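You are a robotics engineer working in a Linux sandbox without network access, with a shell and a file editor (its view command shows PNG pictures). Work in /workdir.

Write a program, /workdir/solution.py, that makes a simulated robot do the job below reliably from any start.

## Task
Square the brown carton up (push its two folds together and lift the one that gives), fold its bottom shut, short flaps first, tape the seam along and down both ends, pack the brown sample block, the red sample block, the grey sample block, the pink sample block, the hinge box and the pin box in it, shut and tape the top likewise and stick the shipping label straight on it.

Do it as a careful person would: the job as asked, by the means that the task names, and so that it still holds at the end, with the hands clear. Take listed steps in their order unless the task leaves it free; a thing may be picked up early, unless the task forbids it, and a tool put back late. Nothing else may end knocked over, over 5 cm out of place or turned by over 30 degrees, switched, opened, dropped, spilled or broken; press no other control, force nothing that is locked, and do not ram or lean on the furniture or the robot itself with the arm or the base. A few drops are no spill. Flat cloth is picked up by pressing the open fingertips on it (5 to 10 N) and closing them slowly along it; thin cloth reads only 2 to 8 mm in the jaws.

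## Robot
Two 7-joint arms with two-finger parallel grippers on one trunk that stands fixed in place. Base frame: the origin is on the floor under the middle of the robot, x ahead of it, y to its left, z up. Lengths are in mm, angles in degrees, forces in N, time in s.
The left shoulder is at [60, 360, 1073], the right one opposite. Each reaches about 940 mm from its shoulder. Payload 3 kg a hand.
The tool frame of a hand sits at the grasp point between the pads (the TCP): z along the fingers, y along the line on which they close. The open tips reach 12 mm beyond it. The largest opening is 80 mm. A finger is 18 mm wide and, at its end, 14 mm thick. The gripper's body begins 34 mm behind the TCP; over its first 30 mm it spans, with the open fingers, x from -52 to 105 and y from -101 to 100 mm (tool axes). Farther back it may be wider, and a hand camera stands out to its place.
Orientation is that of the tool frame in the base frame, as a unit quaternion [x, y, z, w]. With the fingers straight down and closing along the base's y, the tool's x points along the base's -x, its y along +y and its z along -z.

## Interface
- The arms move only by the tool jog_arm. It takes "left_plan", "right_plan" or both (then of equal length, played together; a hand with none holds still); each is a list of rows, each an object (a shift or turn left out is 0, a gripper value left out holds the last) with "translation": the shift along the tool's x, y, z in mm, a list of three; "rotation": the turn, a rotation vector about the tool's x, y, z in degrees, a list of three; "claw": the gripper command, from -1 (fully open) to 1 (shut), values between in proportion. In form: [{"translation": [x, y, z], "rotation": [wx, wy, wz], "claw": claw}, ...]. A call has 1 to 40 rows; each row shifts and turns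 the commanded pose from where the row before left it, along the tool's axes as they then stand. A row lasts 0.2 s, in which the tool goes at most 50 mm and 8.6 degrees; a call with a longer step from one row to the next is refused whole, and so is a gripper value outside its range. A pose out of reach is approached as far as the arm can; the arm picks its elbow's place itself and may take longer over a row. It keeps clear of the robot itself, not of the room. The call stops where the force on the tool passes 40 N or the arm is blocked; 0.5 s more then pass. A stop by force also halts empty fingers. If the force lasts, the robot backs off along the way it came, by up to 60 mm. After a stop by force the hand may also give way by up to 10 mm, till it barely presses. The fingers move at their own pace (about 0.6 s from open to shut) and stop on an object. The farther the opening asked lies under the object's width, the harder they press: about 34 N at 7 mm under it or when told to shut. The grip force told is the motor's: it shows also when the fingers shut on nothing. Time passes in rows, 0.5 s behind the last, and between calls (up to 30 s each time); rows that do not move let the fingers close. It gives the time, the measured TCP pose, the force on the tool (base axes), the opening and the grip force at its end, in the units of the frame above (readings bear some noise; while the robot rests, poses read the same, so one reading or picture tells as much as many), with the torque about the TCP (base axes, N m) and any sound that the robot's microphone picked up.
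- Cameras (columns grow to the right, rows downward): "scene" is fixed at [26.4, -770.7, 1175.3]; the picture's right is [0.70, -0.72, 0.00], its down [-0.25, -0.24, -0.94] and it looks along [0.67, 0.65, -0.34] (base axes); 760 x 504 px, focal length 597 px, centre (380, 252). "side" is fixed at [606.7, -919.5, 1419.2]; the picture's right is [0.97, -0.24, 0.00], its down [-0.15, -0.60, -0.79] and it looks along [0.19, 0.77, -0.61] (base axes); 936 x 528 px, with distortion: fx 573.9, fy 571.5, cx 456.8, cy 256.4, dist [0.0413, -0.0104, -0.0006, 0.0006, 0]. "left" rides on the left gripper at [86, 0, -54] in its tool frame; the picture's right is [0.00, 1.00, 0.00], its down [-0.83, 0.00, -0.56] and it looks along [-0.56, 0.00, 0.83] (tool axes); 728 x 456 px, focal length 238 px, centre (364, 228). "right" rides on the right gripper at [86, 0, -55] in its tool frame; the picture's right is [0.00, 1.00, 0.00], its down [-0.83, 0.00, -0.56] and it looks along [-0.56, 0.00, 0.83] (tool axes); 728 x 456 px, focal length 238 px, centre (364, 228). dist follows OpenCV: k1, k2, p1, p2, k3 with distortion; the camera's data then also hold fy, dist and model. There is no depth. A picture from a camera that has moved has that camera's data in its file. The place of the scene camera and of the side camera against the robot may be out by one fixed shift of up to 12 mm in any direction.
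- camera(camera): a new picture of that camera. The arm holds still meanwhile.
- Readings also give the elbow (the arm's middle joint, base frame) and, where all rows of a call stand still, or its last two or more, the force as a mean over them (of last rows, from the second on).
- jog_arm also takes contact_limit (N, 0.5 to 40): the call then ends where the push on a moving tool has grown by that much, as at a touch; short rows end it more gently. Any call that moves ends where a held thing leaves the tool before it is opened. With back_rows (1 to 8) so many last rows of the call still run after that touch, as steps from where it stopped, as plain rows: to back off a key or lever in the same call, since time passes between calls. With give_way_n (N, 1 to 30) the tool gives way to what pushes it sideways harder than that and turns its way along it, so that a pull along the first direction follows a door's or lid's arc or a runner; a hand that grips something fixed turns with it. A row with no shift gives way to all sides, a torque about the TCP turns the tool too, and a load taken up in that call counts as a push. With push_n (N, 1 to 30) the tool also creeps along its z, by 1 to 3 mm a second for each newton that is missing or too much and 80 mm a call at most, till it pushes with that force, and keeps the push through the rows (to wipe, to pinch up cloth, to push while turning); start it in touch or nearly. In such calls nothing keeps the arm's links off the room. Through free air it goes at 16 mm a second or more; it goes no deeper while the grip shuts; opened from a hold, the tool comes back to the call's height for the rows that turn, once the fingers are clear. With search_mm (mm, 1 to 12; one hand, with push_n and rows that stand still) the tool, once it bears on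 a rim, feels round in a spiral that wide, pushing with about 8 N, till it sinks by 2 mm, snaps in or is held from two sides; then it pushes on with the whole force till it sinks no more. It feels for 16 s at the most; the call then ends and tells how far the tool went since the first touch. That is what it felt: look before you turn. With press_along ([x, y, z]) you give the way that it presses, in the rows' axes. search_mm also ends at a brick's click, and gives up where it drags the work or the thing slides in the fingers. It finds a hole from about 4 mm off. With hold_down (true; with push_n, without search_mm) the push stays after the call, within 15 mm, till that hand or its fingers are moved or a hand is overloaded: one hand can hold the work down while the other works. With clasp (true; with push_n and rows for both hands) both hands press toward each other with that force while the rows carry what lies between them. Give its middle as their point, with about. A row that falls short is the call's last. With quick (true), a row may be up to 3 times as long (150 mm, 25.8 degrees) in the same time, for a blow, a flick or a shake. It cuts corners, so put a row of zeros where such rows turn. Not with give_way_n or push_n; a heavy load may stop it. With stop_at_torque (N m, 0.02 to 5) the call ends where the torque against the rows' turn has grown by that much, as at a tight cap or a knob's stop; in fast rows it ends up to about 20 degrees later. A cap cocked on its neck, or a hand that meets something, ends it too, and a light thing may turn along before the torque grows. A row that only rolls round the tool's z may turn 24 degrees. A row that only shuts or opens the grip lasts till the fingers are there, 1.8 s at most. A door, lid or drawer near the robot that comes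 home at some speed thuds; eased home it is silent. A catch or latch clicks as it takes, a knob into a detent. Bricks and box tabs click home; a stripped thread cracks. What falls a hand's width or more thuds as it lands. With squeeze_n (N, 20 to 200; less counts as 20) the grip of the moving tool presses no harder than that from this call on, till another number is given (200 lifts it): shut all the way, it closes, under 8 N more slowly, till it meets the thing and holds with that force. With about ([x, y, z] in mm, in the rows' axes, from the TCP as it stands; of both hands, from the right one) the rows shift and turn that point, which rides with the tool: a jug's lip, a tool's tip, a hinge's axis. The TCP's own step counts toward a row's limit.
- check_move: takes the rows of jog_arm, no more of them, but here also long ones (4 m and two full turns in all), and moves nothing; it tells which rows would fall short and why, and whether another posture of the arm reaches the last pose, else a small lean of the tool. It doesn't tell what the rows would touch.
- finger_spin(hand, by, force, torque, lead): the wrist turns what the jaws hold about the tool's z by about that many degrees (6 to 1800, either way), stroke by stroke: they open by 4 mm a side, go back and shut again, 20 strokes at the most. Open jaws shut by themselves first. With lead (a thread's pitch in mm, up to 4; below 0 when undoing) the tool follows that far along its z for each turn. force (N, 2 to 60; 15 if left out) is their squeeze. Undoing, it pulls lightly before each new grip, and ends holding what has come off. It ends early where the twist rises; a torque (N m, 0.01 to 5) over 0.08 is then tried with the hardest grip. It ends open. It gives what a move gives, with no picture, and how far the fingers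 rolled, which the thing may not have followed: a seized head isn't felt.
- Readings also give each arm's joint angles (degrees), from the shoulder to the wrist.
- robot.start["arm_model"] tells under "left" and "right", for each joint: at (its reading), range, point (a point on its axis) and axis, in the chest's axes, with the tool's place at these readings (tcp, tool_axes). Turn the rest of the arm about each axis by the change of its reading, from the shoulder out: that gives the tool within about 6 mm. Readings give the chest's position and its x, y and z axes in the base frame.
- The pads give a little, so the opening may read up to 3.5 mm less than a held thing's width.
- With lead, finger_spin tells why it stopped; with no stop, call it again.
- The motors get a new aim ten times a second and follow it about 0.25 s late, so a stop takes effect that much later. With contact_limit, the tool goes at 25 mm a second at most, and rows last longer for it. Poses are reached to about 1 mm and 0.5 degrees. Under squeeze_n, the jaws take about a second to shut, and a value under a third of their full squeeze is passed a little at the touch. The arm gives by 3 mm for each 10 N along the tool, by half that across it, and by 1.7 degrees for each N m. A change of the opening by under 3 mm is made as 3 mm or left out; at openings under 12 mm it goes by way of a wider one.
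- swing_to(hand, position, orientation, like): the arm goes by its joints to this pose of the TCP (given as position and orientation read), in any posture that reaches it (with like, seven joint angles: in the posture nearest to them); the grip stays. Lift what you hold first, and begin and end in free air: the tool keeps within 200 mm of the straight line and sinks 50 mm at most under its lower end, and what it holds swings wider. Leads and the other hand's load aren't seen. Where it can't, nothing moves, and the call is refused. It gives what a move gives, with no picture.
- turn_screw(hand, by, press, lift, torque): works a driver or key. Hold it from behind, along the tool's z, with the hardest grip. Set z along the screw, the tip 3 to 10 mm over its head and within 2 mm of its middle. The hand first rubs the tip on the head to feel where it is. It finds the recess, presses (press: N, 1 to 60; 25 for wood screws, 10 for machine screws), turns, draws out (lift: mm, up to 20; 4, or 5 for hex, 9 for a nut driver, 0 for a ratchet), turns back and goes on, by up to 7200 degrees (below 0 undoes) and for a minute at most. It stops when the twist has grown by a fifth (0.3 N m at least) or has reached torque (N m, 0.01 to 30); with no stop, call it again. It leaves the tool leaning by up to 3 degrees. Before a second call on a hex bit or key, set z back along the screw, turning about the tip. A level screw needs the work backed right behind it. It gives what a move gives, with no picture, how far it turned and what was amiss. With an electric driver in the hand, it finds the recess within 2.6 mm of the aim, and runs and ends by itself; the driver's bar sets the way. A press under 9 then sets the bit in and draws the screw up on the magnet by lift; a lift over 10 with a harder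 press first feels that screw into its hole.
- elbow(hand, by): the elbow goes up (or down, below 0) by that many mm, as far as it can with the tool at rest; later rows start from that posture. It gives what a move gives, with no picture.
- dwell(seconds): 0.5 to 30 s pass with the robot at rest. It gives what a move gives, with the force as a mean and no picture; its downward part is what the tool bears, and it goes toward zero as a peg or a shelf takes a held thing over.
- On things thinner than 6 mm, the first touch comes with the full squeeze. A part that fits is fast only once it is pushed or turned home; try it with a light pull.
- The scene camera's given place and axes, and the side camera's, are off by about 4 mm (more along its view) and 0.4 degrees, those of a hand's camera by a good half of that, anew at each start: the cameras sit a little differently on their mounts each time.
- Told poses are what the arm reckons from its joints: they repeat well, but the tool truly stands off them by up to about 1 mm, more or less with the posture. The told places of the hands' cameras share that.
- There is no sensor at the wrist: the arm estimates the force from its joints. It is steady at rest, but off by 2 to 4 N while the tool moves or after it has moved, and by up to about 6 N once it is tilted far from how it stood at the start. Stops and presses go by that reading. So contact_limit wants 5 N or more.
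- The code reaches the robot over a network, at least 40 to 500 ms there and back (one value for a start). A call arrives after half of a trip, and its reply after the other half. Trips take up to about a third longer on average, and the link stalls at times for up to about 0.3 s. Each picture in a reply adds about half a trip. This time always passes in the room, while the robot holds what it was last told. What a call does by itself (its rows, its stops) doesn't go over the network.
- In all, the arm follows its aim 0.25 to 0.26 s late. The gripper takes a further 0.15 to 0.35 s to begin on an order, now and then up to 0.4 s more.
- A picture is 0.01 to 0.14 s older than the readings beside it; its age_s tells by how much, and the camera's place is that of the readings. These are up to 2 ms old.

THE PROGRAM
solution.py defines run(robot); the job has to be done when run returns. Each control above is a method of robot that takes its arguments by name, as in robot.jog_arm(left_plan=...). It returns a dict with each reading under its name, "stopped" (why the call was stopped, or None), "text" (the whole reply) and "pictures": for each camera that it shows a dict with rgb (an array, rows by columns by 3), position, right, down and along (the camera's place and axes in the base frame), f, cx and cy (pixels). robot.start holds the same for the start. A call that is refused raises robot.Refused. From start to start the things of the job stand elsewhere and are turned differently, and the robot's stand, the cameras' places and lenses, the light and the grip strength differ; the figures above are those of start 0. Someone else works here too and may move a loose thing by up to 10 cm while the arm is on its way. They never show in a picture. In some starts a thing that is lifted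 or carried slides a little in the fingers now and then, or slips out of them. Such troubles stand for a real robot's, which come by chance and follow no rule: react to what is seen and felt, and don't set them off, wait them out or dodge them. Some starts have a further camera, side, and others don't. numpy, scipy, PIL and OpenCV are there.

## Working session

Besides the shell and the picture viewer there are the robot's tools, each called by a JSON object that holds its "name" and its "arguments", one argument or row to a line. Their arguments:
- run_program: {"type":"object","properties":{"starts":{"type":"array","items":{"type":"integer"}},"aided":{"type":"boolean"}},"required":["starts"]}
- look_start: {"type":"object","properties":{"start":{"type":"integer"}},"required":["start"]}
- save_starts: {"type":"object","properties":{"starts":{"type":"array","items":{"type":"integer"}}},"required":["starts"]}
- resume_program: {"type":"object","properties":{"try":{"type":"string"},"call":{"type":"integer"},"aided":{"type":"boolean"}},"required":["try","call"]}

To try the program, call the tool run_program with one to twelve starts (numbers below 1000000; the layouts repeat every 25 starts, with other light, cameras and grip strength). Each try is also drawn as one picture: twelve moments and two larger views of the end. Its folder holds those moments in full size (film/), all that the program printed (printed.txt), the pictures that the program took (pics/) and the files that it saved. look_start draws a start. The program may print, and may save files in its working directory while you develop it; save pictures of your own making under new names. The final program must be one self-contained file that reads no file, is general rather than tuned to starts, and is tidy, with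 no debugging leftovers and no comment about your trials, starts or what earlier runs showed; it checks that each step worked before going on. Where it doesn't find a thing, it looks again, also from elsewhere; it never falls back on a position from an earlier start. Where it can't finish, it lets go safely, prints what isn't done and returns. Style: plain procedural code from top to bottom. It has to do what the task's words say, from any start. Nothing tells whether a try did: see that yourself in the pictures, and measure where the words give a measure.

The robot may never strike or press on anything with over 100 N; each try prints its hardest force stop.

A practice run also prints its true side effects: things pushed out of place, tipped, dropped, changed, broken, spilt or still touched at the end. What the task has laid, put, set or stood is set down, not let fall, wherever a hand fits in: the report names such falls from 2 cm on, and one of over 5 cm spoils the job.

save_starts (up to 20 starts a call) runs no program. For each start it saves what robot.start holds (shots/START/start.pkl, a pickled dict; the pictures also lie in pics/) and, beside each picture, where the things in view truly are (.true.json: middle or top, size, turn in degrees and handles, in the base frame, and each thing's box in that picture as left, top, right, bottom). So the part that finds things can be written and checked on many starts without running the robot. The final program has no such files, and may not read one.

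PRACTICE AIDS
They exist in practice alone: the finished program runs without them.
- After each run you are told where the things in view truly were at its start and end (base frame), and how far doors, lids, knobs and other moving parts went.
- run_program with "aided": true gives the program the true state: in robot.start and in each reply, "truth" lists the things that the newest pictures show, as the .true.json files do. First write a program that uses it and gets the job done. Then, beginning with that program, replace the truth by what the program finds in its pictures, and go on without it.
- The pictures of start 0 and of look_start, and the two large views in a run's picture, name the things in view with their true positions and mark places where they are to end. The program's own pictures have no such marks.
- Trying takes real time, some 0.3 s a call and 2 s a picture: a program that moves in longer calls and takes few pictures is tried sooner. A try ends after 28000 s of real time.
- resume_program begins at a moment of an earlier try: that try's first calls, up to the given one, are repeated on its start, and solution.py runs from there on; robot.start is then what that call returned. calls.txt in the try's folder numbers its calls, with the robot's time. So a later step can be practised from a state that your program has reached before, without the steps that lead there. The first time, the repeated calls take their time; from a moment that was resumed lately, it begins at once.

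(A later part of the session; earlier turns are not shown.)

```bash
cd /workdir && cat src/a_base.py src/b_arm.py
```

```text
"""Erects a flat carton, tapes its bottom, packs it, tapes its top and labels it.

Lengths are in mm, angles in degrees. A pose is a pair (position, rotation matrix) in the base frame.
"""
import re

import cv2
import numpy as np
from scipy.spatial.transform import Rotation

X, Y, Z = np.eye(3)
DOWN = np.diag([-1.0, 1.0, -1.0])
HANDS = ("left", "right")
SIDE = {"left": 1, "right": -1}

TABLE = 740.0
TABLE_FRONT = 535.0

state = {}


class Trouble(Exception):
    """A step that could not be done."""


# ---------------------------------------------------------------- geometry

def vec(*values):
    return np.array(values, float)


def unit(v):
    return np.asarray(v, float) / np.linalg.norm(v)


def sin(angle):
    return np.sin(np.radians(angle))


def cos(angle):
    return np.cos(np.radians(angle))


def wrap(angle, period=360):
    return (angle + period / 2) % period - period / 2


def rot(axis, angle):
    return Rotation.from_rotvec(unit(axis) * np.radians(angle)).as_matrix()


def tool(z, x):
    """The rotation of a hand whose fingers point along z and whose camera stands out toward x."""
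    z = unit(z)
    x = unit(x - z * np.dot(x, z))
    return np.column_stack([x, np.cross(z, x), z])


def cuboid(low, high):
    return np.array([[x, y, z] for x in (low[0], high[0]) for y in (low[1], high[1]) for z in (low[2], high[2])], float)


def disc(centre, radius):
    angles = np.arange(0, 360, 12)
    return np.asarray(centre, float) + radius * np.column_stack([cos(angles), sin(angles), 0 * angles])


def placed(parts, x, y, yaw, z=TABLE):
    turn = rot(Z, yaw)
    return [part @ turn.T + vec(x, y, z) for part in parts]


# ---------------------------------------------------------------- the arms

LINKS = ((0, 333, 0), (0, 0, -90), (0, 316, 90), (82.5, 0, 90), (-82.5, 384, -90), (0, 0, 90), (88, 0, 90))
LOWEST = vec(-164, -99, -164, -174, -164, 1, -164)
HIGHEST = vec(164, 99, 164, -6, 164, 213, 164)
REST = {"left": (vec(560, 150, 1100), DOWN), "right": (vec(540, -600, 1100), DOWN)}


def shoulder(hand):
    return vec(60, 360 * SIDE[hand], 1073)


def link_angles(hand, readings):
    s = -SIDE[hand]
    return vec(s, 1, s, -1, s, -1, s) * readings + vec(0, 0, 0, 0, 0, 180, 45 * s)


def tool_pose(hand, angles):
    position, turn = shoulder(hand) - 333 * Z, np.eye(3)
    for (offset, length, twist), angle in zip(LINKS, angles):
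        position = position + offset * turn[:, 0]
        turn = turn @ rot(X, twist) @ rot(Z, angle)
        position = position + length * turn[:, 2]
    return position + 207 * turn[:, 2], turn @ rot(Z, 180 + 45 * SIDE[hand])


def postures(hand, pose):
    """All sets of link angles that reach the pose, for every second degree of the last joint."""
    def back(turn, angles):
        return turn @ Rotation.from_rotvec(-np.nan_to_num(angles)[:, None] * Z).as_matrix()

    position, turn = pose[:2]
    quarter = rot(X, 90)
    q7 = np.radians(np.arange(-164, 165, 2))
    link6 = back(turn @ rot(Z, -180 - 45 * SIDE[hand]), q7) @ quarter.T
    span = shoulder(hand) - (position - 207 * turn[:, 2] - 88 * link6[:, :, 0])
    span6 = np.einsum("nji,nj->ni", link6, span)
    upper, lower = np.hypot(316, 82.5), np.hypot(384, 82.5)
    found = []
    with np.errstate(invalid="ignore"):
        q4 = np.arccos((upper ** 2 + lower ** 2 - (span ** 2).sum(1)) / (2 * upper * lower))
        q4 += np.arctan2(316, 82.5) + np.arctan2(384, 82.5) - 2 * np.pi
        across = 82.5 - 82.5 * np.cos(q4) - 316 * np.sin(q4)
        bend = np.arccos((82.5 * np.sin(q4) - 316 * np.cos(q4) - 384) / np.hypot(span6[:, 0], span6[:, 1]))
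        for wrist in (1, -1):
            q6 = (np.arctan2(span6[:, 0], span6[:, 1]) + wrist * bend) % (2 * np.pi)
            link5 = back(link6, q6) @ quarter.T
            span5 = np.einsum("nji,nj->ni", link5, span)
            q5 = np.arctan2(-span5[:, 1] / across, span5[:, 0] / across)
            link3 = back(back(link5, q5) @ quarter, q4) @ quarter.T
            for k in (1, -1):
                q1 = np.arctan2(k * link3[:, 1, 2], k * link3[:, 0, 2])
                q2 = k * np.arccos(np.clip(link3[:, 2, 2], -1, 1))
                q3 = np.arctan2(k * link3[:, 2, 1], -k * link3[:, 2, 0])
                found.append(np.degrees(np.column_stack([q1, q2, q3, q4, q5, q6, q7])))
        found = np.vstack(found)
        return found[((found > LOWEST) & (found < HIGHEST)).all(1)]


def joint_room(angles):
    return np.minimum(angles - LOWEST, HIGHEST - angles)


def reachable(hand, pose):
    """Whether the arm gets there elbow up, with room left in all its joints."""
    found = postures(hand, pose)
    return bool(((joint_room(found).min(1) > 14) & (np.abs(found[:, 2]) < 50) & (np.abs(found[:, 4]) < 90)).any())


def note(reply):
    state["now"].update(reply)
    state["heard"] += " ".join(re.findall(r"heard: (.*)", reply["text"])) + " "
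    return reply


def measured(hand):
    now = state["now"]
    return np.array(now[hand + "_position"], float), Rotation.from_quat(now[hand + "_orientation"]).as_matrix()


def opening(hand):
    return state["now"][hand + "_opening"]


def aim(hand):
    """The pose that the hand was last told to take."""
    return state[hand, "aim"]


def shifted(pose, shift, *width):
    return (pose[0] + shift, pose[1], *width)


def rows_to(start, goal, steps):
    spin = Rotation.from_matrix(start[1].T @ goal[1]).as_rotvec() / steps
    rows = []
    for k in range(steps):
        turn = start[1] @ Rotation.from_rotvec(spin * k).as_matrix()
        rows.append({"translation": (turn.T @ (goal[0] - start[0]) / steps).tolist(), "rotation": np.degrees(spin).tolist()})
        if len(goal) > 2:
            rows[-1]["claw"] = float(np.clip(1 - goal[2] / 40, -1, 1))
    return rows


def move(left=None, right=None, speed=200, turn=40, **options):
    """Leads the hands in step through waypoints (position, rotation[, opening]).

    Gives True if a touch under contact_limit ended the move; any other stop is a Trouble.
    """
    paths = {hand: path if isinstance(path, list) else [path] for hand, path in zip(HANDS, (left, right)) if path}
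    count = max(len(path) for path in paths.values())
    paths = {hand: path + path[-1:] * (count - len(path)) for hand, path in paths.items()}
    first = 0
    for _ in range(8):
        rows, waypoint_of_row = {hand: [] for hand in paths}, []
        for i in range(first, count):
            legs = {hand: (path[i - 1] if i > first else aim(hand), path[i]) for hand, path in paths.items()}
            seconds = max(max(np.linalg.norm(b[0] - a[0]) / speed, np.degrees(Rotation.from_matrix(a[1].T @ b[1]).magnitude()) / turn)
                          for a, b in legs.values())
            steps = max(1, int(np.ceil(seconds / 0.2 - 1e-6)))
            waypoint_of_row += [i] * steps
            for hand, (a, b) in legs.items():
                rows[hand] += rows_to(a, b, steps)
        for done in range(0, len(waypoint_of_row), 40):
            reply = note(state["robot"].jog_arm(**{hand + "_plan": rows[hand][done:done + 40] for hand in rows}, **options))
            stop = reply["stopped"] or "".join(re.findall(r".*out of reach.*", reply["text"]))
            if stop:
                break
        else:
            state.update({(hand, "aim"): path[-1][:2] for hand, path in paths.items()})
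            return False
        state.update({(hand, "aim"): measured(hand) for hand in paths})
        if "as much as was asked" in stop:
            return True
        if "held thing left" not in stop:
            raise Trouble(stop)
        first = waypoint_of_row[min(done + int(re.search(r"row (\d+)", stop).group(1)), len(waypoint_of_row)) - 1]
    raise Trouble("the move was stopped again and again")


def move_both(steps, **options):
    """Like move, for a list of steps that each hold a waypoint for either hand."""
    return move(*([step[hand] for step in steps] for hand in HANDS), **options)


def grip(hand, width, **options):
    move(**{hand: shifted(aim(hand), 0, width)}, **options)


def glide(hand, goal, like=None):
    """Waypoints to goal along which all joints turn evenly, to the posture nearest to the present one or to like."""
    start = link_angles(hand, state["now"][hand + "_joint angles"])
    found = postures(hand, goal)
    if not len(found):
        raise Trouble(f"the {hand} arm can't reach {np.round(goal[0])}")
    wanted = start if like is None else link_angles(hand, like)
    cost = ((found - wanted) ** 2).sum(1) + 6 * (np.maximum(0, 30 - joint_room(found)) ** 2).sum(1)
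    cost += (found[:, [2, 4]] ** 2).sum(1) * (like is None)
    change = found[cost.argmin()] - start
    steps = int(max(np.abs(change).max() / 7, np.linalg.norm(goal[0] - aim(hand)[0]) / 36)) + 1
    floor = min(goal[0][2], aim(hand)[0][2])
    way = [tool_pose(hand, start + change * k / steps) for k in range(1, steps)]
    return [(np.maximum(position, (-np.inf, -np.inf, floor)), turn, *goal[2:]) for position, turn in way] + [goal]


def travel(left=None, right=None, **options):
    """Takes the hands through free air."""
    move(*(goal and glide(hand, goal) for hand, goal in zip(HANDS, (left, right))), speed=240, turn=42, **options)


def rise(hand, z, **options):
    position, turn = aim(hand)
    if position[2] < z:
        move(**{hand: (vec(*position[:2], z), turn)}, **options)


def facing(eye, target):
    """The pose that puts a hand's camera at eye, looking at target."""
    along = unit(np.subtract(target, eye))
    right = unit(np.cross(Z, along))
    turn = np.column_stack([right, np.cross(along, right), along]) @ np.array([unit(MOUNT[key]) for key in AXES])
    return eye - turn @ MOUNT["position"], turn


def look(hand):
    return prepare(note(state["robot"].camera(camera=hand))["pictures"][hand], hand, opening(hand))
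```

```bash
cd /workdir && cat src/c_see.py src/d_survey.py
```

```text
# ---------------------------------------------------------------- seeing

AXES = ("right", "down", "along")
MOUNT = {"position": vec(85.6, 0, -54), "right": Y, "down": vec(-0.827, 0, -0.562), "along": vec(-0.562, 0, 0.827)}


def project(pic, points):
    rays = np.asarray(points, float) - pic["position"]
    depth = np.maximum(rays @ pic["along"], 5.0)
    column = pic["cx"] + pic["f"] * (rays @ pic["right"]) / depth
    row = pic["cy"] + pic["f"] * (rays @ pic["down"]) / depth
    return np.stack([column, row], -1) - 0.5


def silhouette(pic, parts, window=None, zoom=1.0):
    """The picture of some convex parts, as a mask over a window (left, top, width, height)."""
    left, top, width, height = window or (0, 0) + pic["rgb"].shape[1::-1]
    mask = np.zeros((round(height * zoom), round(width * zoom)), np.uint8)
    for part in parts:
        corners = (np.clip(project(pic, part), -2000, 3000) - (left, top) + 0.5) * zoom - 0.5
        cv2.fillConvexPoly(mask, cv2.convexHull(np.round(corners * 16).astype(np.int32)), 255, cv2.LINE_8, 4)
    return mask


def from_above(pic, image, z, area, step):
    """The image laid onto the level plane z; rows run along x and columns along y."""
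    xs, ys = np.meshgrid(np.arange(area[0], area[1], step), np.arange(area[2], area[3], step), indexing="ij")
    pixels = project(pic, np.stack([xs, ys, np.full(xs.shape, z)], -1)).astype(np.float32)
    return cv2.remap(image, pixels[..., 0], pixels[..., 1], cv2.INTER_LINEAR)


def prepare(pic, hand, opening):
    """Adds to a hand's picture which pixels are free of the hand, and its colours against the table's."""
    pic = dict(pic, **{key: np.array(pic[key], float) for key in MOUNT})
    turn = np.column_stack([pic[key] for key in AXES]) @ np.array([MOUNT[key] for key in AXES])
    pic["position"] += turn @ state.get((hand, "mount error"), np.zeros(3))
    parts = [cuboid((-32, -101, -45), (32, 101, -32))]
    for s in (1, -1):
        parts.append(cuboid((-11, s * (opening / 2 - 3), -14), (11, s * (opening / 2 + 17), 14)))
        parts.append(cuboid((-12, s * (opening / 2 - 3), -36), (12, s * (opening / 2 + 30), -10)))
    pic["free"] = (silhouette(dict(pic, **MOUNT), parts) == 0).astype(np.float32)
    logs = np.log(cv2.GaussianBlur(pic["rgb"].astype(np.float32), (0, 0), 0.6) + 4)
    if (hand, "grey") not in state:
        area = (TABLE_FRONT + 10, 880, -800, 300)
        samples = from_above(pic, logs, TABLE, area, 4)[from_above(pic, pic["free"], TABLE, area, 4) > 0.99]
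        state[hand, "grey"] = np.median(samples[np.ptp(samples, axis=1) < 0.35], axis=0)
    logs = logs - state[hand, "grey"]
    pic["red"], pic["blue"], pic["light"] = logs[..., 0] - logs[..., 1], logs[..., 2] - logs[..., 1], logs.mean(-1)
    return pic


def mount_error(pics):
    """How far a camera sits off its mount, from where the black pads of the open fingers show in its pictures."""
    def pads(shift):
        return [cuboid((-8.2, s * 39.9, -3.7), (8.2, s * 49.0, 11.1)) - shift for s in (1, -1)]

    light = np.max([pic["light"] for pic in pics], axis=0)
    pic = dict(pics[0], free=np.ones_like(light), **MOUNT)
    black = np.percentile(light[silhouette(pic, pads(0)) > 0], 40)
    shift, quality = fit(pads, (0, 0, 0), (5, 5, 5), [(pic, ramp(light, black + 0.5, black + 0.2))], (8, 4, 2))
    return shift if quality > 0.6 else np.zeros(3)


def ramp(values, zero, one):
    return np.clip((values - zero) / (one - zero), 0, 1).astype(np.float32)


def colour_mask(pic, colour):
    """How much each pixel looks like that colour, from 0 to 1."""
    red, blue, light = pic["red"], pic["blue"], pic["light"]
    if colour == "brown":
        return ramp(red - blue, 0.2, 0.42) * ramp(blue, -0.08, -0.18) * ramp(red, -0.05, 0.05) * ramp(red + blue, 0.45, 0.25)
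    if colour == "red":
        return ramp(red, 0.25, 0.5) * ramp(red + blue, 0.2, 0.4)
    if colour == "pink":
        return ramp(red + blue, 0.03, 0.12) * ramp(red, 0.55, 0.4) * ramp(red, 0.03, 0.1) * ramp(blue, -0.25, -0.15)
    if colour == "blue":
        return ramp(blue - red, 0.25, 0.5) * ramp(blue, 0.0, 0.15)
    if colour == "green":
        return ramp(-red - blue, 0.2, 0.45)
    small = cv2.resize(light, None, fx=0.25, fy=0.25, interpolation=cv2.INTER_AREA)
    around = cv2.medianBlur(np.uint8(np.clip(128 + 50 * small, 0, 255)), 55)
    lighter = light - cv2.resize((around.astype(np.float32) - 128) / 50, light.shape[::-1])
    neutral = ramp(np.hypot(red, blue), 0.2, 0.1)
    return neutral * (ramp(lighter, 0.08, 0.3) if colour == "grey" else ramp(lighter, 0.5, 0.8))


def fit(shape, guess, spread, views, blurs=(8, 4, 2, 1)):
    """Bends the parameters of shape till its silhouette covers the masks of views, [(picture, mask), ...].

    Gives the parameters, and the share of the outline that the masks bear out.
    """
    guess, spread = np.array(guess, float), np.array(spread, float)
    values = guess.copy()
    for blur in blurs:
        zoom, frames = min(1.0, 2.0 / blur), []
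        for pic, mask in views:
            corners = project(pic, np.vstack(shape(values)))
            low = np.clip(corners.min(0) - 5 * blur - 10, 0, np.subtract(mask.shape[::-1], 32)).astype(int)
            size = (np.clip(corners.max(0) + 5 * blur + 10, low + 32, mask.shape[::-1]).astype(int) - low) // 16 * 16
            crop = np.s_[low[1]:low[1] + size[1], low[0]:low[0] + size[0]]
            seen, free = (cv2.resize(image[crop], None, fx=zoom, fy=zoom, interpolation=cv2.INTER_AREA)
                          for image in (mask, pic["free"]))
            frames.append((pic, (*low, *size), seen, free))

        def misses(trial):
            parts, out = shape(trial), []
            for pic, window, seen, free in frames:
                drawn = cv2.resize(silhouette(pic, parts, window, 3 * zoom), seen.shape[::-1], interpolation=cv2.INTER_AREA)
                out.append(cv2.GaussianBlur((drawn / np.float32(255) - seen) * free, (0, 0), blur * zoom).ravel())
            return np.concatenate(out)

        size = 0.05 * blur
        for _ in range(8):
            slopes = np.array([misses(values + d) - misses(values - d) for d in np.diag(spread * size)]) / (2 * size)
            weight = 0.5 * np.eye(len(values))
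            change = np.linalg.solve(slopes @ slopes.T + weight, weight @ ((guess - values) / spread) - slopes @ misses(values))
            values += change * spread
            if np.abs(change).max() < 0.01 * blur:
                break
    good = total = 0
    for pic, mask in views:
        drawn = cv2.blur(silhouette(pic, shape(values)), (7, 7))
        for band, wanted in (((drawn > 190) & (drawn < 255), mask > 0.5), ((drawn > 0) & (drawn < 65), mask < 0.5)):
            good += (band * wanted * pic["free"]).sum()
            total += (band * pic["free"]).sum()
    return values, 2 * good / max(total, 60) - 1


def search(layers, area, step, yaws):
    """Where a pattern of rectangles fits best: (score, x, y, yaw).

    layers pairs each picture from above with its rectangles (weight, x0, x1, y0, y1).
    """
    reach = max(np.hypot(np.abs(box[1:3]).max(), np.abs(box[3:]).max()) for _, boxes in layers for box in boxes)
    half = int(reach / step) + 1
    xs, ys = np.mgrid[-half:half + 1, -half:half + 1] * step
    best = (-9.0, 0, 0, 0)
    for yaw in yaws:
        u, v = xs * cos(yaw) + ys * sin(yaw), ys * cos(yaw) - xs * sin(yaw)
        score = 0
        for image, boxes in layers:
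            kernel = np.zeros(u.shape, np.float32)
            for weight, x0, x1, y0, y1 in boxes:
                inside = ramp(np.minimum(u - x0, x1 - u), -step / 2, step / 2) * ramp(np.minimum(v - y0, y1 - v), -step / 2, step / 2)
                kernel += weight * inside / inside.sum()
            score = score + cv2.filter2D(image, -1, kernel, borderType=cv2.BORDER_CONSTANT)
        i, j = np.unravel_index(score.argmax(), score.shape)
        best = max(best, (float(score[i, j]), area[0] + i * step, area[2] + j * step, yaw))
    return best


# ---------------------------------------------------------------- the things of the job

BLOCK, SMALL_BOX = (70, 48, 22), (72, 45, 32)
ITEMS = {"brown sample block": ("brown", BLOCK), "red sample block": ("red", BLOCK),
         "grey sample block": ("grey", BLOCK), "pink sample block": ("pink", BLOCK),
         "hinge box": ("blue", SMALL_BOX), "pin box": ("green", SMALL_BOX)}
ITEM_AREA = (510, 980, -260, 500)


def flat_shape(values):
    """The flat carton by the middle of its outline; its folds run along its x."""
    return placed([cuboid((-50.5, -204.5, 9), (50.5, 204.5, 11)), cuboid((-135.5, -201, 9), (135.5, 201, 11))], *values)


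def see_flat_carton(pic):
    mask = colour_mask(pic, "brown")
    area = (470, 1000, -800, 150)
    top = from_above(pic, (2 * mask - 1) * pic["free"], TABLE + 12, area, 6)
    _, *guess = search([(top, [(2, -136, 136, -205, 205), (-1, -156, 156, -225, 225)])], area, 6, range(-45, 46, 5))
    return fit(flat_shape, guess, (10, 10, 3), [(pic, mask)], (4, 2, 1))


def item_shape(name, values):
    """An item by its middle; only the top of the grey one stands out from the table."""
    colour, (length, width, height) = ITEMS[name]
    return placed([cuboid((-length / 2, -width / 2, height if colour == "grey" else 0), (length / 2, width / 2, height))], *values)


def see_item(pic, name, area):
    """Finds an item by its colour and its white sticker."""
    colour, (length, width, height) = ITEMS[name]
    a, b = length / 2, width / 2
    pic = dict(pic, free=pic["free"] * (silhouette(pic, feeder_shape(state["label"])) == 0))
    mask = colour_mask(pic, colour)
    body, bright = (from_above(pic, image * pic["free"], TABLE + height, area, 3) for image in (mask, ramp(pic["light"], 0, 2)))
    around = (-3, -a - 16, a + 16, -b - 16, b + 16)
    if height == BLOCK[2]:
        layers = [(body, [(1, -a, a, -4, b), (1, -a, -9, -b, b), (1, -a, a, -b, b), around]),
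                  (bright, [(1, -8, 30, -18, -5), (-0.5, -a, a, 0, b), (-0.5, -a, -12, -b, b)])]
    else:
        layers = [(body, [(1.5, -a, a, 6, b), (1.5, -a, a, -b, -14), around]),
                  (bright, [(1, -a, a, -12, 4), (-0.5, -a, a, 6, b), (-0.5, -a, a, -b, -14)])]
    score, *guess = search(layers, area, 3, range(0, 360, 15))
    top = silhouette(pic, placed([cuboid((-a - 3, -b + 1, height), (a + 3, b - 3, height))], *guess)) / np.float32(255)
    sticker = top * ramp(np.hypot(pic["red"], pic["blue"]), 0.3, 0.2) * ramp(pic["light"], 0.1, 0.4)
    values, quality = fit(lambda values: item_shape(name, values), guess, (8, 8, 12), [(pic, np.maximum(mask, sticker))], (2, 1))
    return values, quality if score > 1.0 else 0


def gun_shape(values):
    """The red parts of the tape gun, by the middle of its handle; x runs toward the roller."""
    return placed([cuboid((-59, -10, 15), (71, 12, 43)), disc((130, 27, 53), 36)], *values)


def see_gun(pic):
    mask = colour_mask(pic, "red")
    area = (500, 1000, -900, -380)
    top = from_above(pic, (2 * mask - 1) * pic["free"], TABLE + 45, area, 4)
    _, *guess = search([(top, [(1, -62, 62, -11, 11), (1, 100, 157, -2, 54), (-1, -80, 62, -35, 35)])], area, 4, range(-90, 91, 6))
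    return fit(gun_shape, guess, (8, 8, 4), [(pic, mask)], (4, 2, 1))


def label_shape(values):
    return placed([cuboid((-57, -38, 75), (57, 38, 75))], *values)


def feeder_shape(values):
    """The feeder under the label at values, and the label's free end."""
    return placed([cuboid((-35, -62, 0), (87, 62, 77)), cuboid((-60, -41, 70), (0, 41, 77))], *values)


def see_label(pic):
    mask = cv2.morphologyEx(colour_mask(pic, "white"), cv2.MORPH_CLOSE, np.ones((5, 5)))
    area = (700, 1050, -300, 300)
    top = from_above(pic, (2 * mask - 1) * pic["free"], TABLE + 75, area, 4)
    _, *guess = search([(top, [(2, -57, 57, -38, 38), (-2, -72, 72, -53, 53)])], area, 4, range(-60, 61, 6))
    inside = silhouette(pic, placed([cuboid((-50, -32, 75), (50, 32, 75))], *guess)) / np.float32(255)
    return fit(label_shape, guess, (8, 8, 6), [(pic, np.maximum(mask, inside))], (2, 1))


def see_table_end(pic):
    """The y at which the table ends on the left."""
    area = (TABLE_FRONT + 10, 900, 270, 560)
    top = from_above(pic, np.dstack([pic["light"], 3 * pic["blue"]]), TABLE, area, 2)
    edges = np.median(np.abs(top[:, 2:] - top[:, :-2]).sum(-1), axis=0)
    return area[2] + 2 * int(np.argmax(edges > 0.5 * edges.max()))


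def carton_parts(shear, upper, lower):
    """The panels of the carton, stood on end about the middle of its walls, with its length along y.

    upper and lower are the angles of the near, far, left and right flaps: 0 in line with the wall, 90 shut.
    """
    side, normal = vec(sin(shear), -cos(shear), 0), vec(cos(shear), sin(shear), 0)
    walls = ((-85 * side, Y, -X), (85 * side, Y, X), (120 * Y, side, normal), (-120 * Y, side, -normal))
    parts = []
    for i, (middle, along, out) in enumerate(walls):
        wall, flap, hinge = (121, 119, 51) if i < 2 else (86, 80, 47)
        parts.append(middle + cuboid((-wall, 0, -hinge), (wall, 3.5, hinge)) @ [along, out, Z])
        for end, angle in ((Z, upper[i]), (-Z, lower[i])):
            axes = [along, out * cos(angle) + end * sin(angle), end * cos(angle) - out * sin(angle)]
            parts.append(middle + hinge * end + cuboid((-flap, 0, 0), (flap, 3.5, 85)) @ axes)
    return parts


OPEN, SHUT = (0, 0, 0, 0), (90, 90, 90, 90)


def carton_pose(values, lying, lower):
    """The middle of the carton's walls, and its axes; a lying carton has its upper end toward the robot."""
    x, y, yaw, shear = values[:4]
    if lying:
        return vec(x, y, TABLE + 3.5 + 85 * sin(shear)), rot(Z, yaw) @ rot(Y, -90)
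    return vec(x, y, TABLE + (54.5 if lower == SHUT else 137)), rot(Z, yaw)


def see_carton(pics, guess, upper, lower, lying=False):
    """Fits the opened carton: x, y, yaw, shear and the angles of its upper flaps."""
    def shape(values):
        middle, turn = carton_pose(values, lying, lower)
        return [part @ turn.T + middle for part in carton_parts(values[3], values[4:], lower)]

    views = [(pic, colour_mask(pic, "brown")) for pic in pics]
    rough, _ = fit(lambda values: shape([*values, guess[3], *upper]), guess[:3], (20, 20, 8), views, (32, 16, 8))
    return fit(shape, [*rough, guess[3], *upper], (10, 10, 4, 6, 6, 6, 6, 6), views)


# ---------------------------------------------------------------- looking over the table

def survey():
    """Finds how the cameras sit on their mounts, and where everything lies."""
    pics = {hand: [] for hand in HANDS}
    for left, right in (((646, 130, 1060, 0, 0), (620, -400, 1100, 0, 0)),
                        ((690, 190, 1030, 15, 15), (690, -560, 1050, 15, -15)),
                        ((670, 40, 1030, 8, -15), (690, -340, 1060, 18, 5))):
        travel(*((vec(x, y, z), rot(Z, yaw) @ rot(Y, pitch) @ DOWN, 80) for x, y, z, pitch, yaw in (left, right)))
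        for hand in HANDS:
            pics[hand].append(note(state["robot"].camera(camera=hand))["pictures"][hand])
    for hand in HANDS:
        state[hand, "mount error"] = mount_error([prepare(pic, hand, 80) for pic in pics[hand]])
        pics[hand] = [prepare(pic, hand, 80) for pic in pics[hand]]
    state["label"] = best_of(see_label, pics["left"], "the label")
    state["table end"] = np.median([see_table_end(pic) for pic in pics["left"]])
    state["gun"] = state["gun's place"] = best_of(see_gun, pics["right"], "the tape gun")
    state["carton"] = best_of(see_flat_carton, pics["right"][::-1], "the carton")
    state["items"] = {name: best_of(lambda pic: see_item(pic, name, ITEM_AREA), pics["left"], "the " + name) for name in ITEMS}


def best_of(see, pics, what):
    """What see finds in the picture that shows it best."""
    best, best_quality = None, 0.5
    for pic in pics:
        values, quality = see(pic)
        if quality > best_quality:
            best, best_quality = values, quality
        if best_quality > 0.9:
            break
    if best is None:
        raise Trouble(what + " was not found")
    return best


def find_carton(guess, upper, lower, lying=False):
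    """Looks at the opened carton from both sides."""
    for lift, reach in ((0, 0), (70, -60), (30, 60)):
        middle, turn = carton_pose(guess, lying, lower)
        target = middle + (0 if lying else 25) * Z
        height = middle[2] + (300 if lying else 290) + lift
        travel(*(facing(vec(600 + reach, middle[1] + 330 * SIDE[hand], height), target) for hand in HANDS))
        values, quality = see_carton([look(hand) for hand in HANDS], guess, upper, lower, lying)
        if quality > 0.55:
            return values
    raise Trouble("the carton was not found")
```

```bash
cd /workdir && cat src/e_gun.py src/g_square.py dev/dbg.py dev/r1.py dev/mk.sh
```

```text
# ---------------------------------------------------------------- the tape gun

GUN_PARK = vec(630, -760, 0)


def gun_grip(values):
    """The grip on the gun that lies at values: from above, on the handle, close to the roll."""
    turn = rot(Z, values[2])
    return vec(*values[:2], TABLE + 27) + turn @ vec(48, 1, 0), turn @ DOWN


def take_gun():
    for attempt in range(6):
        travel(right=shifted(gun_grip(state["gun"]), vec(-30, 0, 150 + 30 * attempt), 50))
        values, quality = see_gun(look("right"))
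        if quality < 0.5:
            continue
        moved = np.linalg.norm(values[:2] - state["gun"][:2]) > 25
        state["gun"] = values
        if moved:
            continue
        hold = gun_grip(values)
        move(right=[shifted(hold, 70 * Z), shifted(hold, 35 * Z)])
        if not move(right=hold, contact_limit=15):
            grip("right", 0, squeeze_n=200)
            move(right=shifted(hold, 25 * Z), speed=40)
            if 17 < opening("right") < 27:
                return
            grip("right", 50)
        move(right=shifted(hold, 120 * Z))
    raise Trouble("the tape gun could not be picked up")


def put_gun(values):
    hold = gun_grip(values)
    travel(right=shifted(hold, 30 * Z))
    move(right=shifted(hold, 0.5 * Z), speed=40)
    grip("right", 50)
    move(right=shifted(hold, 120 * Z))
    state["gun"] = values


def park_gun():
    """Lays the gun out of the carton's way."""
    if state["gun"][1] > GUN_PARK[1] + 30:
        take_gun()
        put_gun(GUN_PARK)


# ---------------------------------------------------------------- squaring the carton up

SQUARING_PLACE = vec(675, -300, 0)
TAPING_PLACE = vec(685, -270, 50)
SIDEWAYS = tool(-Z, Y)


def find_flat_carton():
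    for lift in (0, 60, 120):
        travel(right=(vec(state["carton"][0] - 30, state["carton"][1] - 20, 1040 + lift), rot(Y, 18) @ DOWN, 80))
        values, quality = see_flat_carton(look("right"))
        if quality > 0.5:
            state["carton"] = values
            return values
    raise Trouble("the flat carton was not found")


def slide_flat_carton():
    """Slides the flat carton under the fingertips to where both hands can get at its folds."""
    for _ in range(5):
        x, y, yaw = find_flat_carton()
        way = vec(*(SQUARING_PLACE[:2] - (x, y)), 0)
        if np.linalg.norm(way) < 15:
            return
        touch = (vec(x, y, TABLE + 30) + 30 * unit(way), rot(Z, yaw) @ DOWN, 60)
        travel(right=shifted(touch, 30 * Z, 60))
        move(right=shifted(touch, -16 * Z), contact_limit=8)
        move(right=shifted(aim("right"), way), speed=80)
        rise("right", TABLE + 100)
    raise Trouble("the flat carton could not be slid into place")


def fold_poses(angle, squeeze, place=SQUARING_PLACE):
    """The hands at the two folds, with the short walls raised by angle and the fingers squeeze mm inside the folds.

    The left hand leans away from the rising wall, and the carton slides to the right to make room for that.
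    """
    lean = rot(X, -np.clip(0.8 * (angle - 25), 0, 20)) @ SIDEWAYS
    slide = np.clip(2 * (angle - 15), 0, 130)
    room = 9
    if angle > 17:
        corners = vec((-52, 0, -34), (-52, 0, -94)) @ lean.T + 11 * Z
        room = max(room, *((3.5 - corners[:, 2] * cos(angle)) / sin(angle) - corners[:, 1]))
    left = vec(-20, 205 + room - squeeze - slide, 14.5)
    right = vec(-20, -44 - 170 * cos(angle) - 3 * sin(angle) + squeeze - slide, 11 + 170 * sin(angle))
    origin, turn = vec(*place[:2], TABLE), rot(Z, place[2])
    return {"left": (origin + turn @ left, turn @ lean, 20), "right": (origin + turn @ right, turn @ SIDEWAYS, 20)}


def open_carton():
    """Pushes the folds together and lifts the one that gives, on past square, so that the carton stays open."""
    for _ in range(3):
        slide_flat_carton()
        wide = fold_poses(2, -10, state["carton"])
        travel(*(shifted(wide[hand], 110 * Z, 20) for hand in HANDS))
        move_both([{hand: shifted(wide[hand], 30 * Z) for hand in HANDS}])
        move_both([wide], speed=60)
        move_both([fold_poses(2, 2, state["carton"]), fold_poses(2, 2)], speed=30, turn=10)
        for angle, squeeze in ((2, 15), (8, 15), (14, 10), (20, 7), (30, 5), (45, 3)):
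            move_both([fold_poses(angle, squeeze)], speed=20)
        move_both([fold_poses(angle, 2.5) for angle in (*np.linspace(45, 114, 9), *range(105, 44, -10))], speed=50)
        move(shifted(aim("left"), 10 * Y), shifted(aim("right"), -15 * Y), speed=30)
        move(shifted(aim("left"), vec(0, 30, 200)), shifted(aim("right"), vec(0, -20, 120)))
        values = find_carton((SQUARING_PLACE[0], SQUARING_PLACE[1] - 104, 0, 46), OPEN, OPEN, lying=True)
        if values[3] > 30:
            return values
    raise Trouble("the carton did not open")


def stand_carton(values):
    """Takes the lying carton by its upper flap and stands it on end, bottom up."""
    middle, axes = carton_pose(values, True, OPEN)
    turn = rot(Z, values[2])
    edge = middle + axes @ vec(85 * sin(values[3]) + 1.75, 0, 135)
    pivot = middle + axes @ vec(-85 * sin(values[3]) - 3.5, 0, -137)

    def pitched(angle):
        return rot(Y, angle) @ rot(Z, 25) @ tool(X, Y)

    def hooked(angle, width):
        return pivot + turn @ rot(Y, angle) @ turn.T @ (edge + turn @ (6 * X) - pivot), turn @ pitched(15), width

    travel(left=REST["left"])
    move(right=glide("right", (edge + turn @ vec(-60, -25, 130), turn @ pitched(45), 36), like=(-30, 7, 15, 150, 110, 50, -50)))
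    move(right=(edge + turn @ vec(-50, -20, 35), turn @ pitched(25)), speed=120)
    move(right=[(edge + turn @ vec(-25, -10, 6), turn @ pitched(15)), hooked(0, 36)], speed=60)
    move(right=[hooked(3, 20), hooked(8, 10), hooked(14, 0)], speed=50)
    grip("right", 0)
    move(right=[(vec(edge[0] + 50, edge[1] + 20, 1040), pitched(40)), (vec(660, -300, 1075), pitched(70)),
                (vec(715, -240, 1040), pitched(90))], speed=100, turn=25)
    move(right=(vec(715, -240, 1008), pitched(90)), speed=50)
    grip("right", 30)
    rise("right", 1100)
    return find_carton((645, -245, 0, 55), OPEN, OPEN)


def flap_pinch(place, shear, z, width):
    """Both hands from above on the short flaps of the carton that stands at place, its short walls turned to shear."""
    turn = rot(Z, place[2] + shear - 90) @ DOWN
    return {hand: (vec(*place[:2], z) + rot(Z, place[2]) @ (121.7 * SIDE[hand] * Y), turn, width) for hand in HANDS}


def square_carton(values):
    """Bends the walls past square by the short flaps, so that they stay square, and carries the carton to its taping place."""
    start, shear = values[:3], values[3]
    travel(*flap_pinch(start, shear, 1075, 50).values())
    move_both([flap_pinch(start, shear, 1000, 50)], speed=80)
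    move_both([flap_pinch(start, shear, 1000, 0)])
    move_both([flap_pinch(start, shear, 1005, 0)] + [flap_pinch(start, angle, 1005, 0) for angle in (135, 92)], turn=25)
    move_both([flap_pinch(place, 92, 1005, 0) for place in np.linspace(start, TAPING_PLACE, 7)[1:]], turn=25)
    move_both([flap_pinch(TAPING_PLACE, 92, 1000, 0)])
    move_both([flap_pinch(TAPING_PLACE, 92, 1000, 60)])
    move_both([flap_pinch(TAPING_PLACE, 92, 1075, 60)])
    return find_carton((*TAPING_PLACE, 88), OPEN, OPEN)


# ======== debug layer
import pickle, time, traceback
np.set_printoptions(precision=1, suppress=True, linewidth=200)
D = {'calls': 0, 'truth': {}, 'fit': 0}
class Proxy:
    def __init__(s, r): s.r = r; s.start = r.start; s.Refused = r.Refused
    def __getattr__(s, n):
        def f(**kw):
            r = getattr(s.r, n)(**kw); D['calls'] += 1
            if r.get('truth'):
                for t in r['truth']: D['truth'][t['name']] = dict(t, at=r['clock'])
            if 'left_position' in r:
                ex = [l for l in r['text'].split('\n') if l.strip() and not l.startswith(('clock', 'left_', 'right_', 'chest', 'stopped', 'truth', 'taken', 'left joints', 'right joints', 'stops so far'))]
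                who = [fr.name for fr in traceback.extract_stack() if fr.name not in ('move', 'move_both', 'f', 'travel', 'grip', 'look', 'rise', '<listcomp>', 'w')][-1]
                with open('trace.txt', 'a') as fo:
                    fo.write(f"{D['calls']} {r['clock']} {who} " + ' | '.join(f"{[round(a) for a in r[h + '_position']]} F{r[h + '_ft_force']} T{r[h + '_ft_torque']} o{r[h + '_opening']} q{[round(a) for a in r[h + '_joint angles']]}" for h in HANDS if n == 'jog_arm' and h + '_plan' in kw or n != 'jog_arm' and h in kw.values()) + f" {(r.get('stopped') or '')[:90]} {' / '.join(ex)[:150] if n != 'camera' else 'CAM'}\n")
                if any('leant' in l for l in ex): print('  !', who, [l for l in ex if 'leant' in l])
            return r
        return f
def tr(name): return D['truth'].get(name, {})
def flaps():
    return ' '.join(f"{''.join(w[0] for w in n.split()[2:])}{t['now']:.0f}" for n, t in sorted(D['truth'].items()) if 'now' in t and t['at'] > state['now']['clock'] - 4)
def say(*a): print(f"[{D['calls']} {state['now']['clock']:.0f}s]", *a)
def dump(name, obj):
    D['fit'] += 1; pickle.dump(obj, open(f"{name}{D['calls']:03d}.pkl", 'wb'))
def slim(p): return {k: v for k, v in p.items() if k not in ('red', 'blue', 'light')}
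def keep(): return {k: v for k, v in state.items() if k not in ('robot', 'now')}
_see_carton = see_carton
def see_carton(pics, guess, upper, lower, lying=False):
    v, q = _see_carton(pics, guess, upper, lower, lying)
    dump('carton', dict(pics=[slim(p) for p in pics], guess=guess, upper=upper, lower=lower, lying=lying, v=v, q=q, truth=dict(D['truth']), state=keep()))
    c = tr('brown carton'); e = ''
    if c and c['at'] > state['now']['clock'] - 4:
        m, R = carton_pose(v, lying, lower); sd = R @ vec(85 * sin(v[3]) + 1.75, -85 * cos(v[3]), 0)
        e = f"err{min((m + k * sd - c['centre'] for k in (1, -1)), key=np.linalg.norm)} yaw{c['yaw']}"
    say('carton', v, f'q{q:.2f}', e, flaps())
    return v, q
def checkpoint(name):
    say('==', name); pickle.dump(keep(), open(f'state_{name}.pkl', 'wb'))
def begin(robot, saved=None):
    state.clear(); state.update(pickle.load(open(saved, 'rb')) if saved else {})
    state.update(robot=Proxy(robot), now=dict(robot.start), heard='')
    if not saved: state.update({(h, 'aim'): measured(h) for h in HANDS})

def run(robot):
    begin(robot)
    try:
        survey(); say(state['carton'], state['gun'], state['label'], state['table end'])
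        park_gun(); checkpoint('parked')
        _f = find_flat_carton
        def ff():
            v = _f(); say('flat', v); return v
        globals()['find_flat_carton'] = ff
        v = open_carton(); state['v'] = v; checkpoint('opened')
        v = stand_carton(v); state['v'] = v; checkpoint('stood')
        v = square_carton(v); state['v'] = v; checkpoint('squared')
    except Trouble as t:
        say('TROUBLE', t, [f.name for f in traceback.extract_tb(t.__traceback__)])
#!/bin/bash
cd /workdir; cat src/[a-y]_*.py $(for f in "$@"; do echo dev/$f; done) > solution.py; python3 -m py_compile solution.py && python3 -m pyflakes solution.py 2>/dev/null | head; echo built $(wc -l < solution.py)
```

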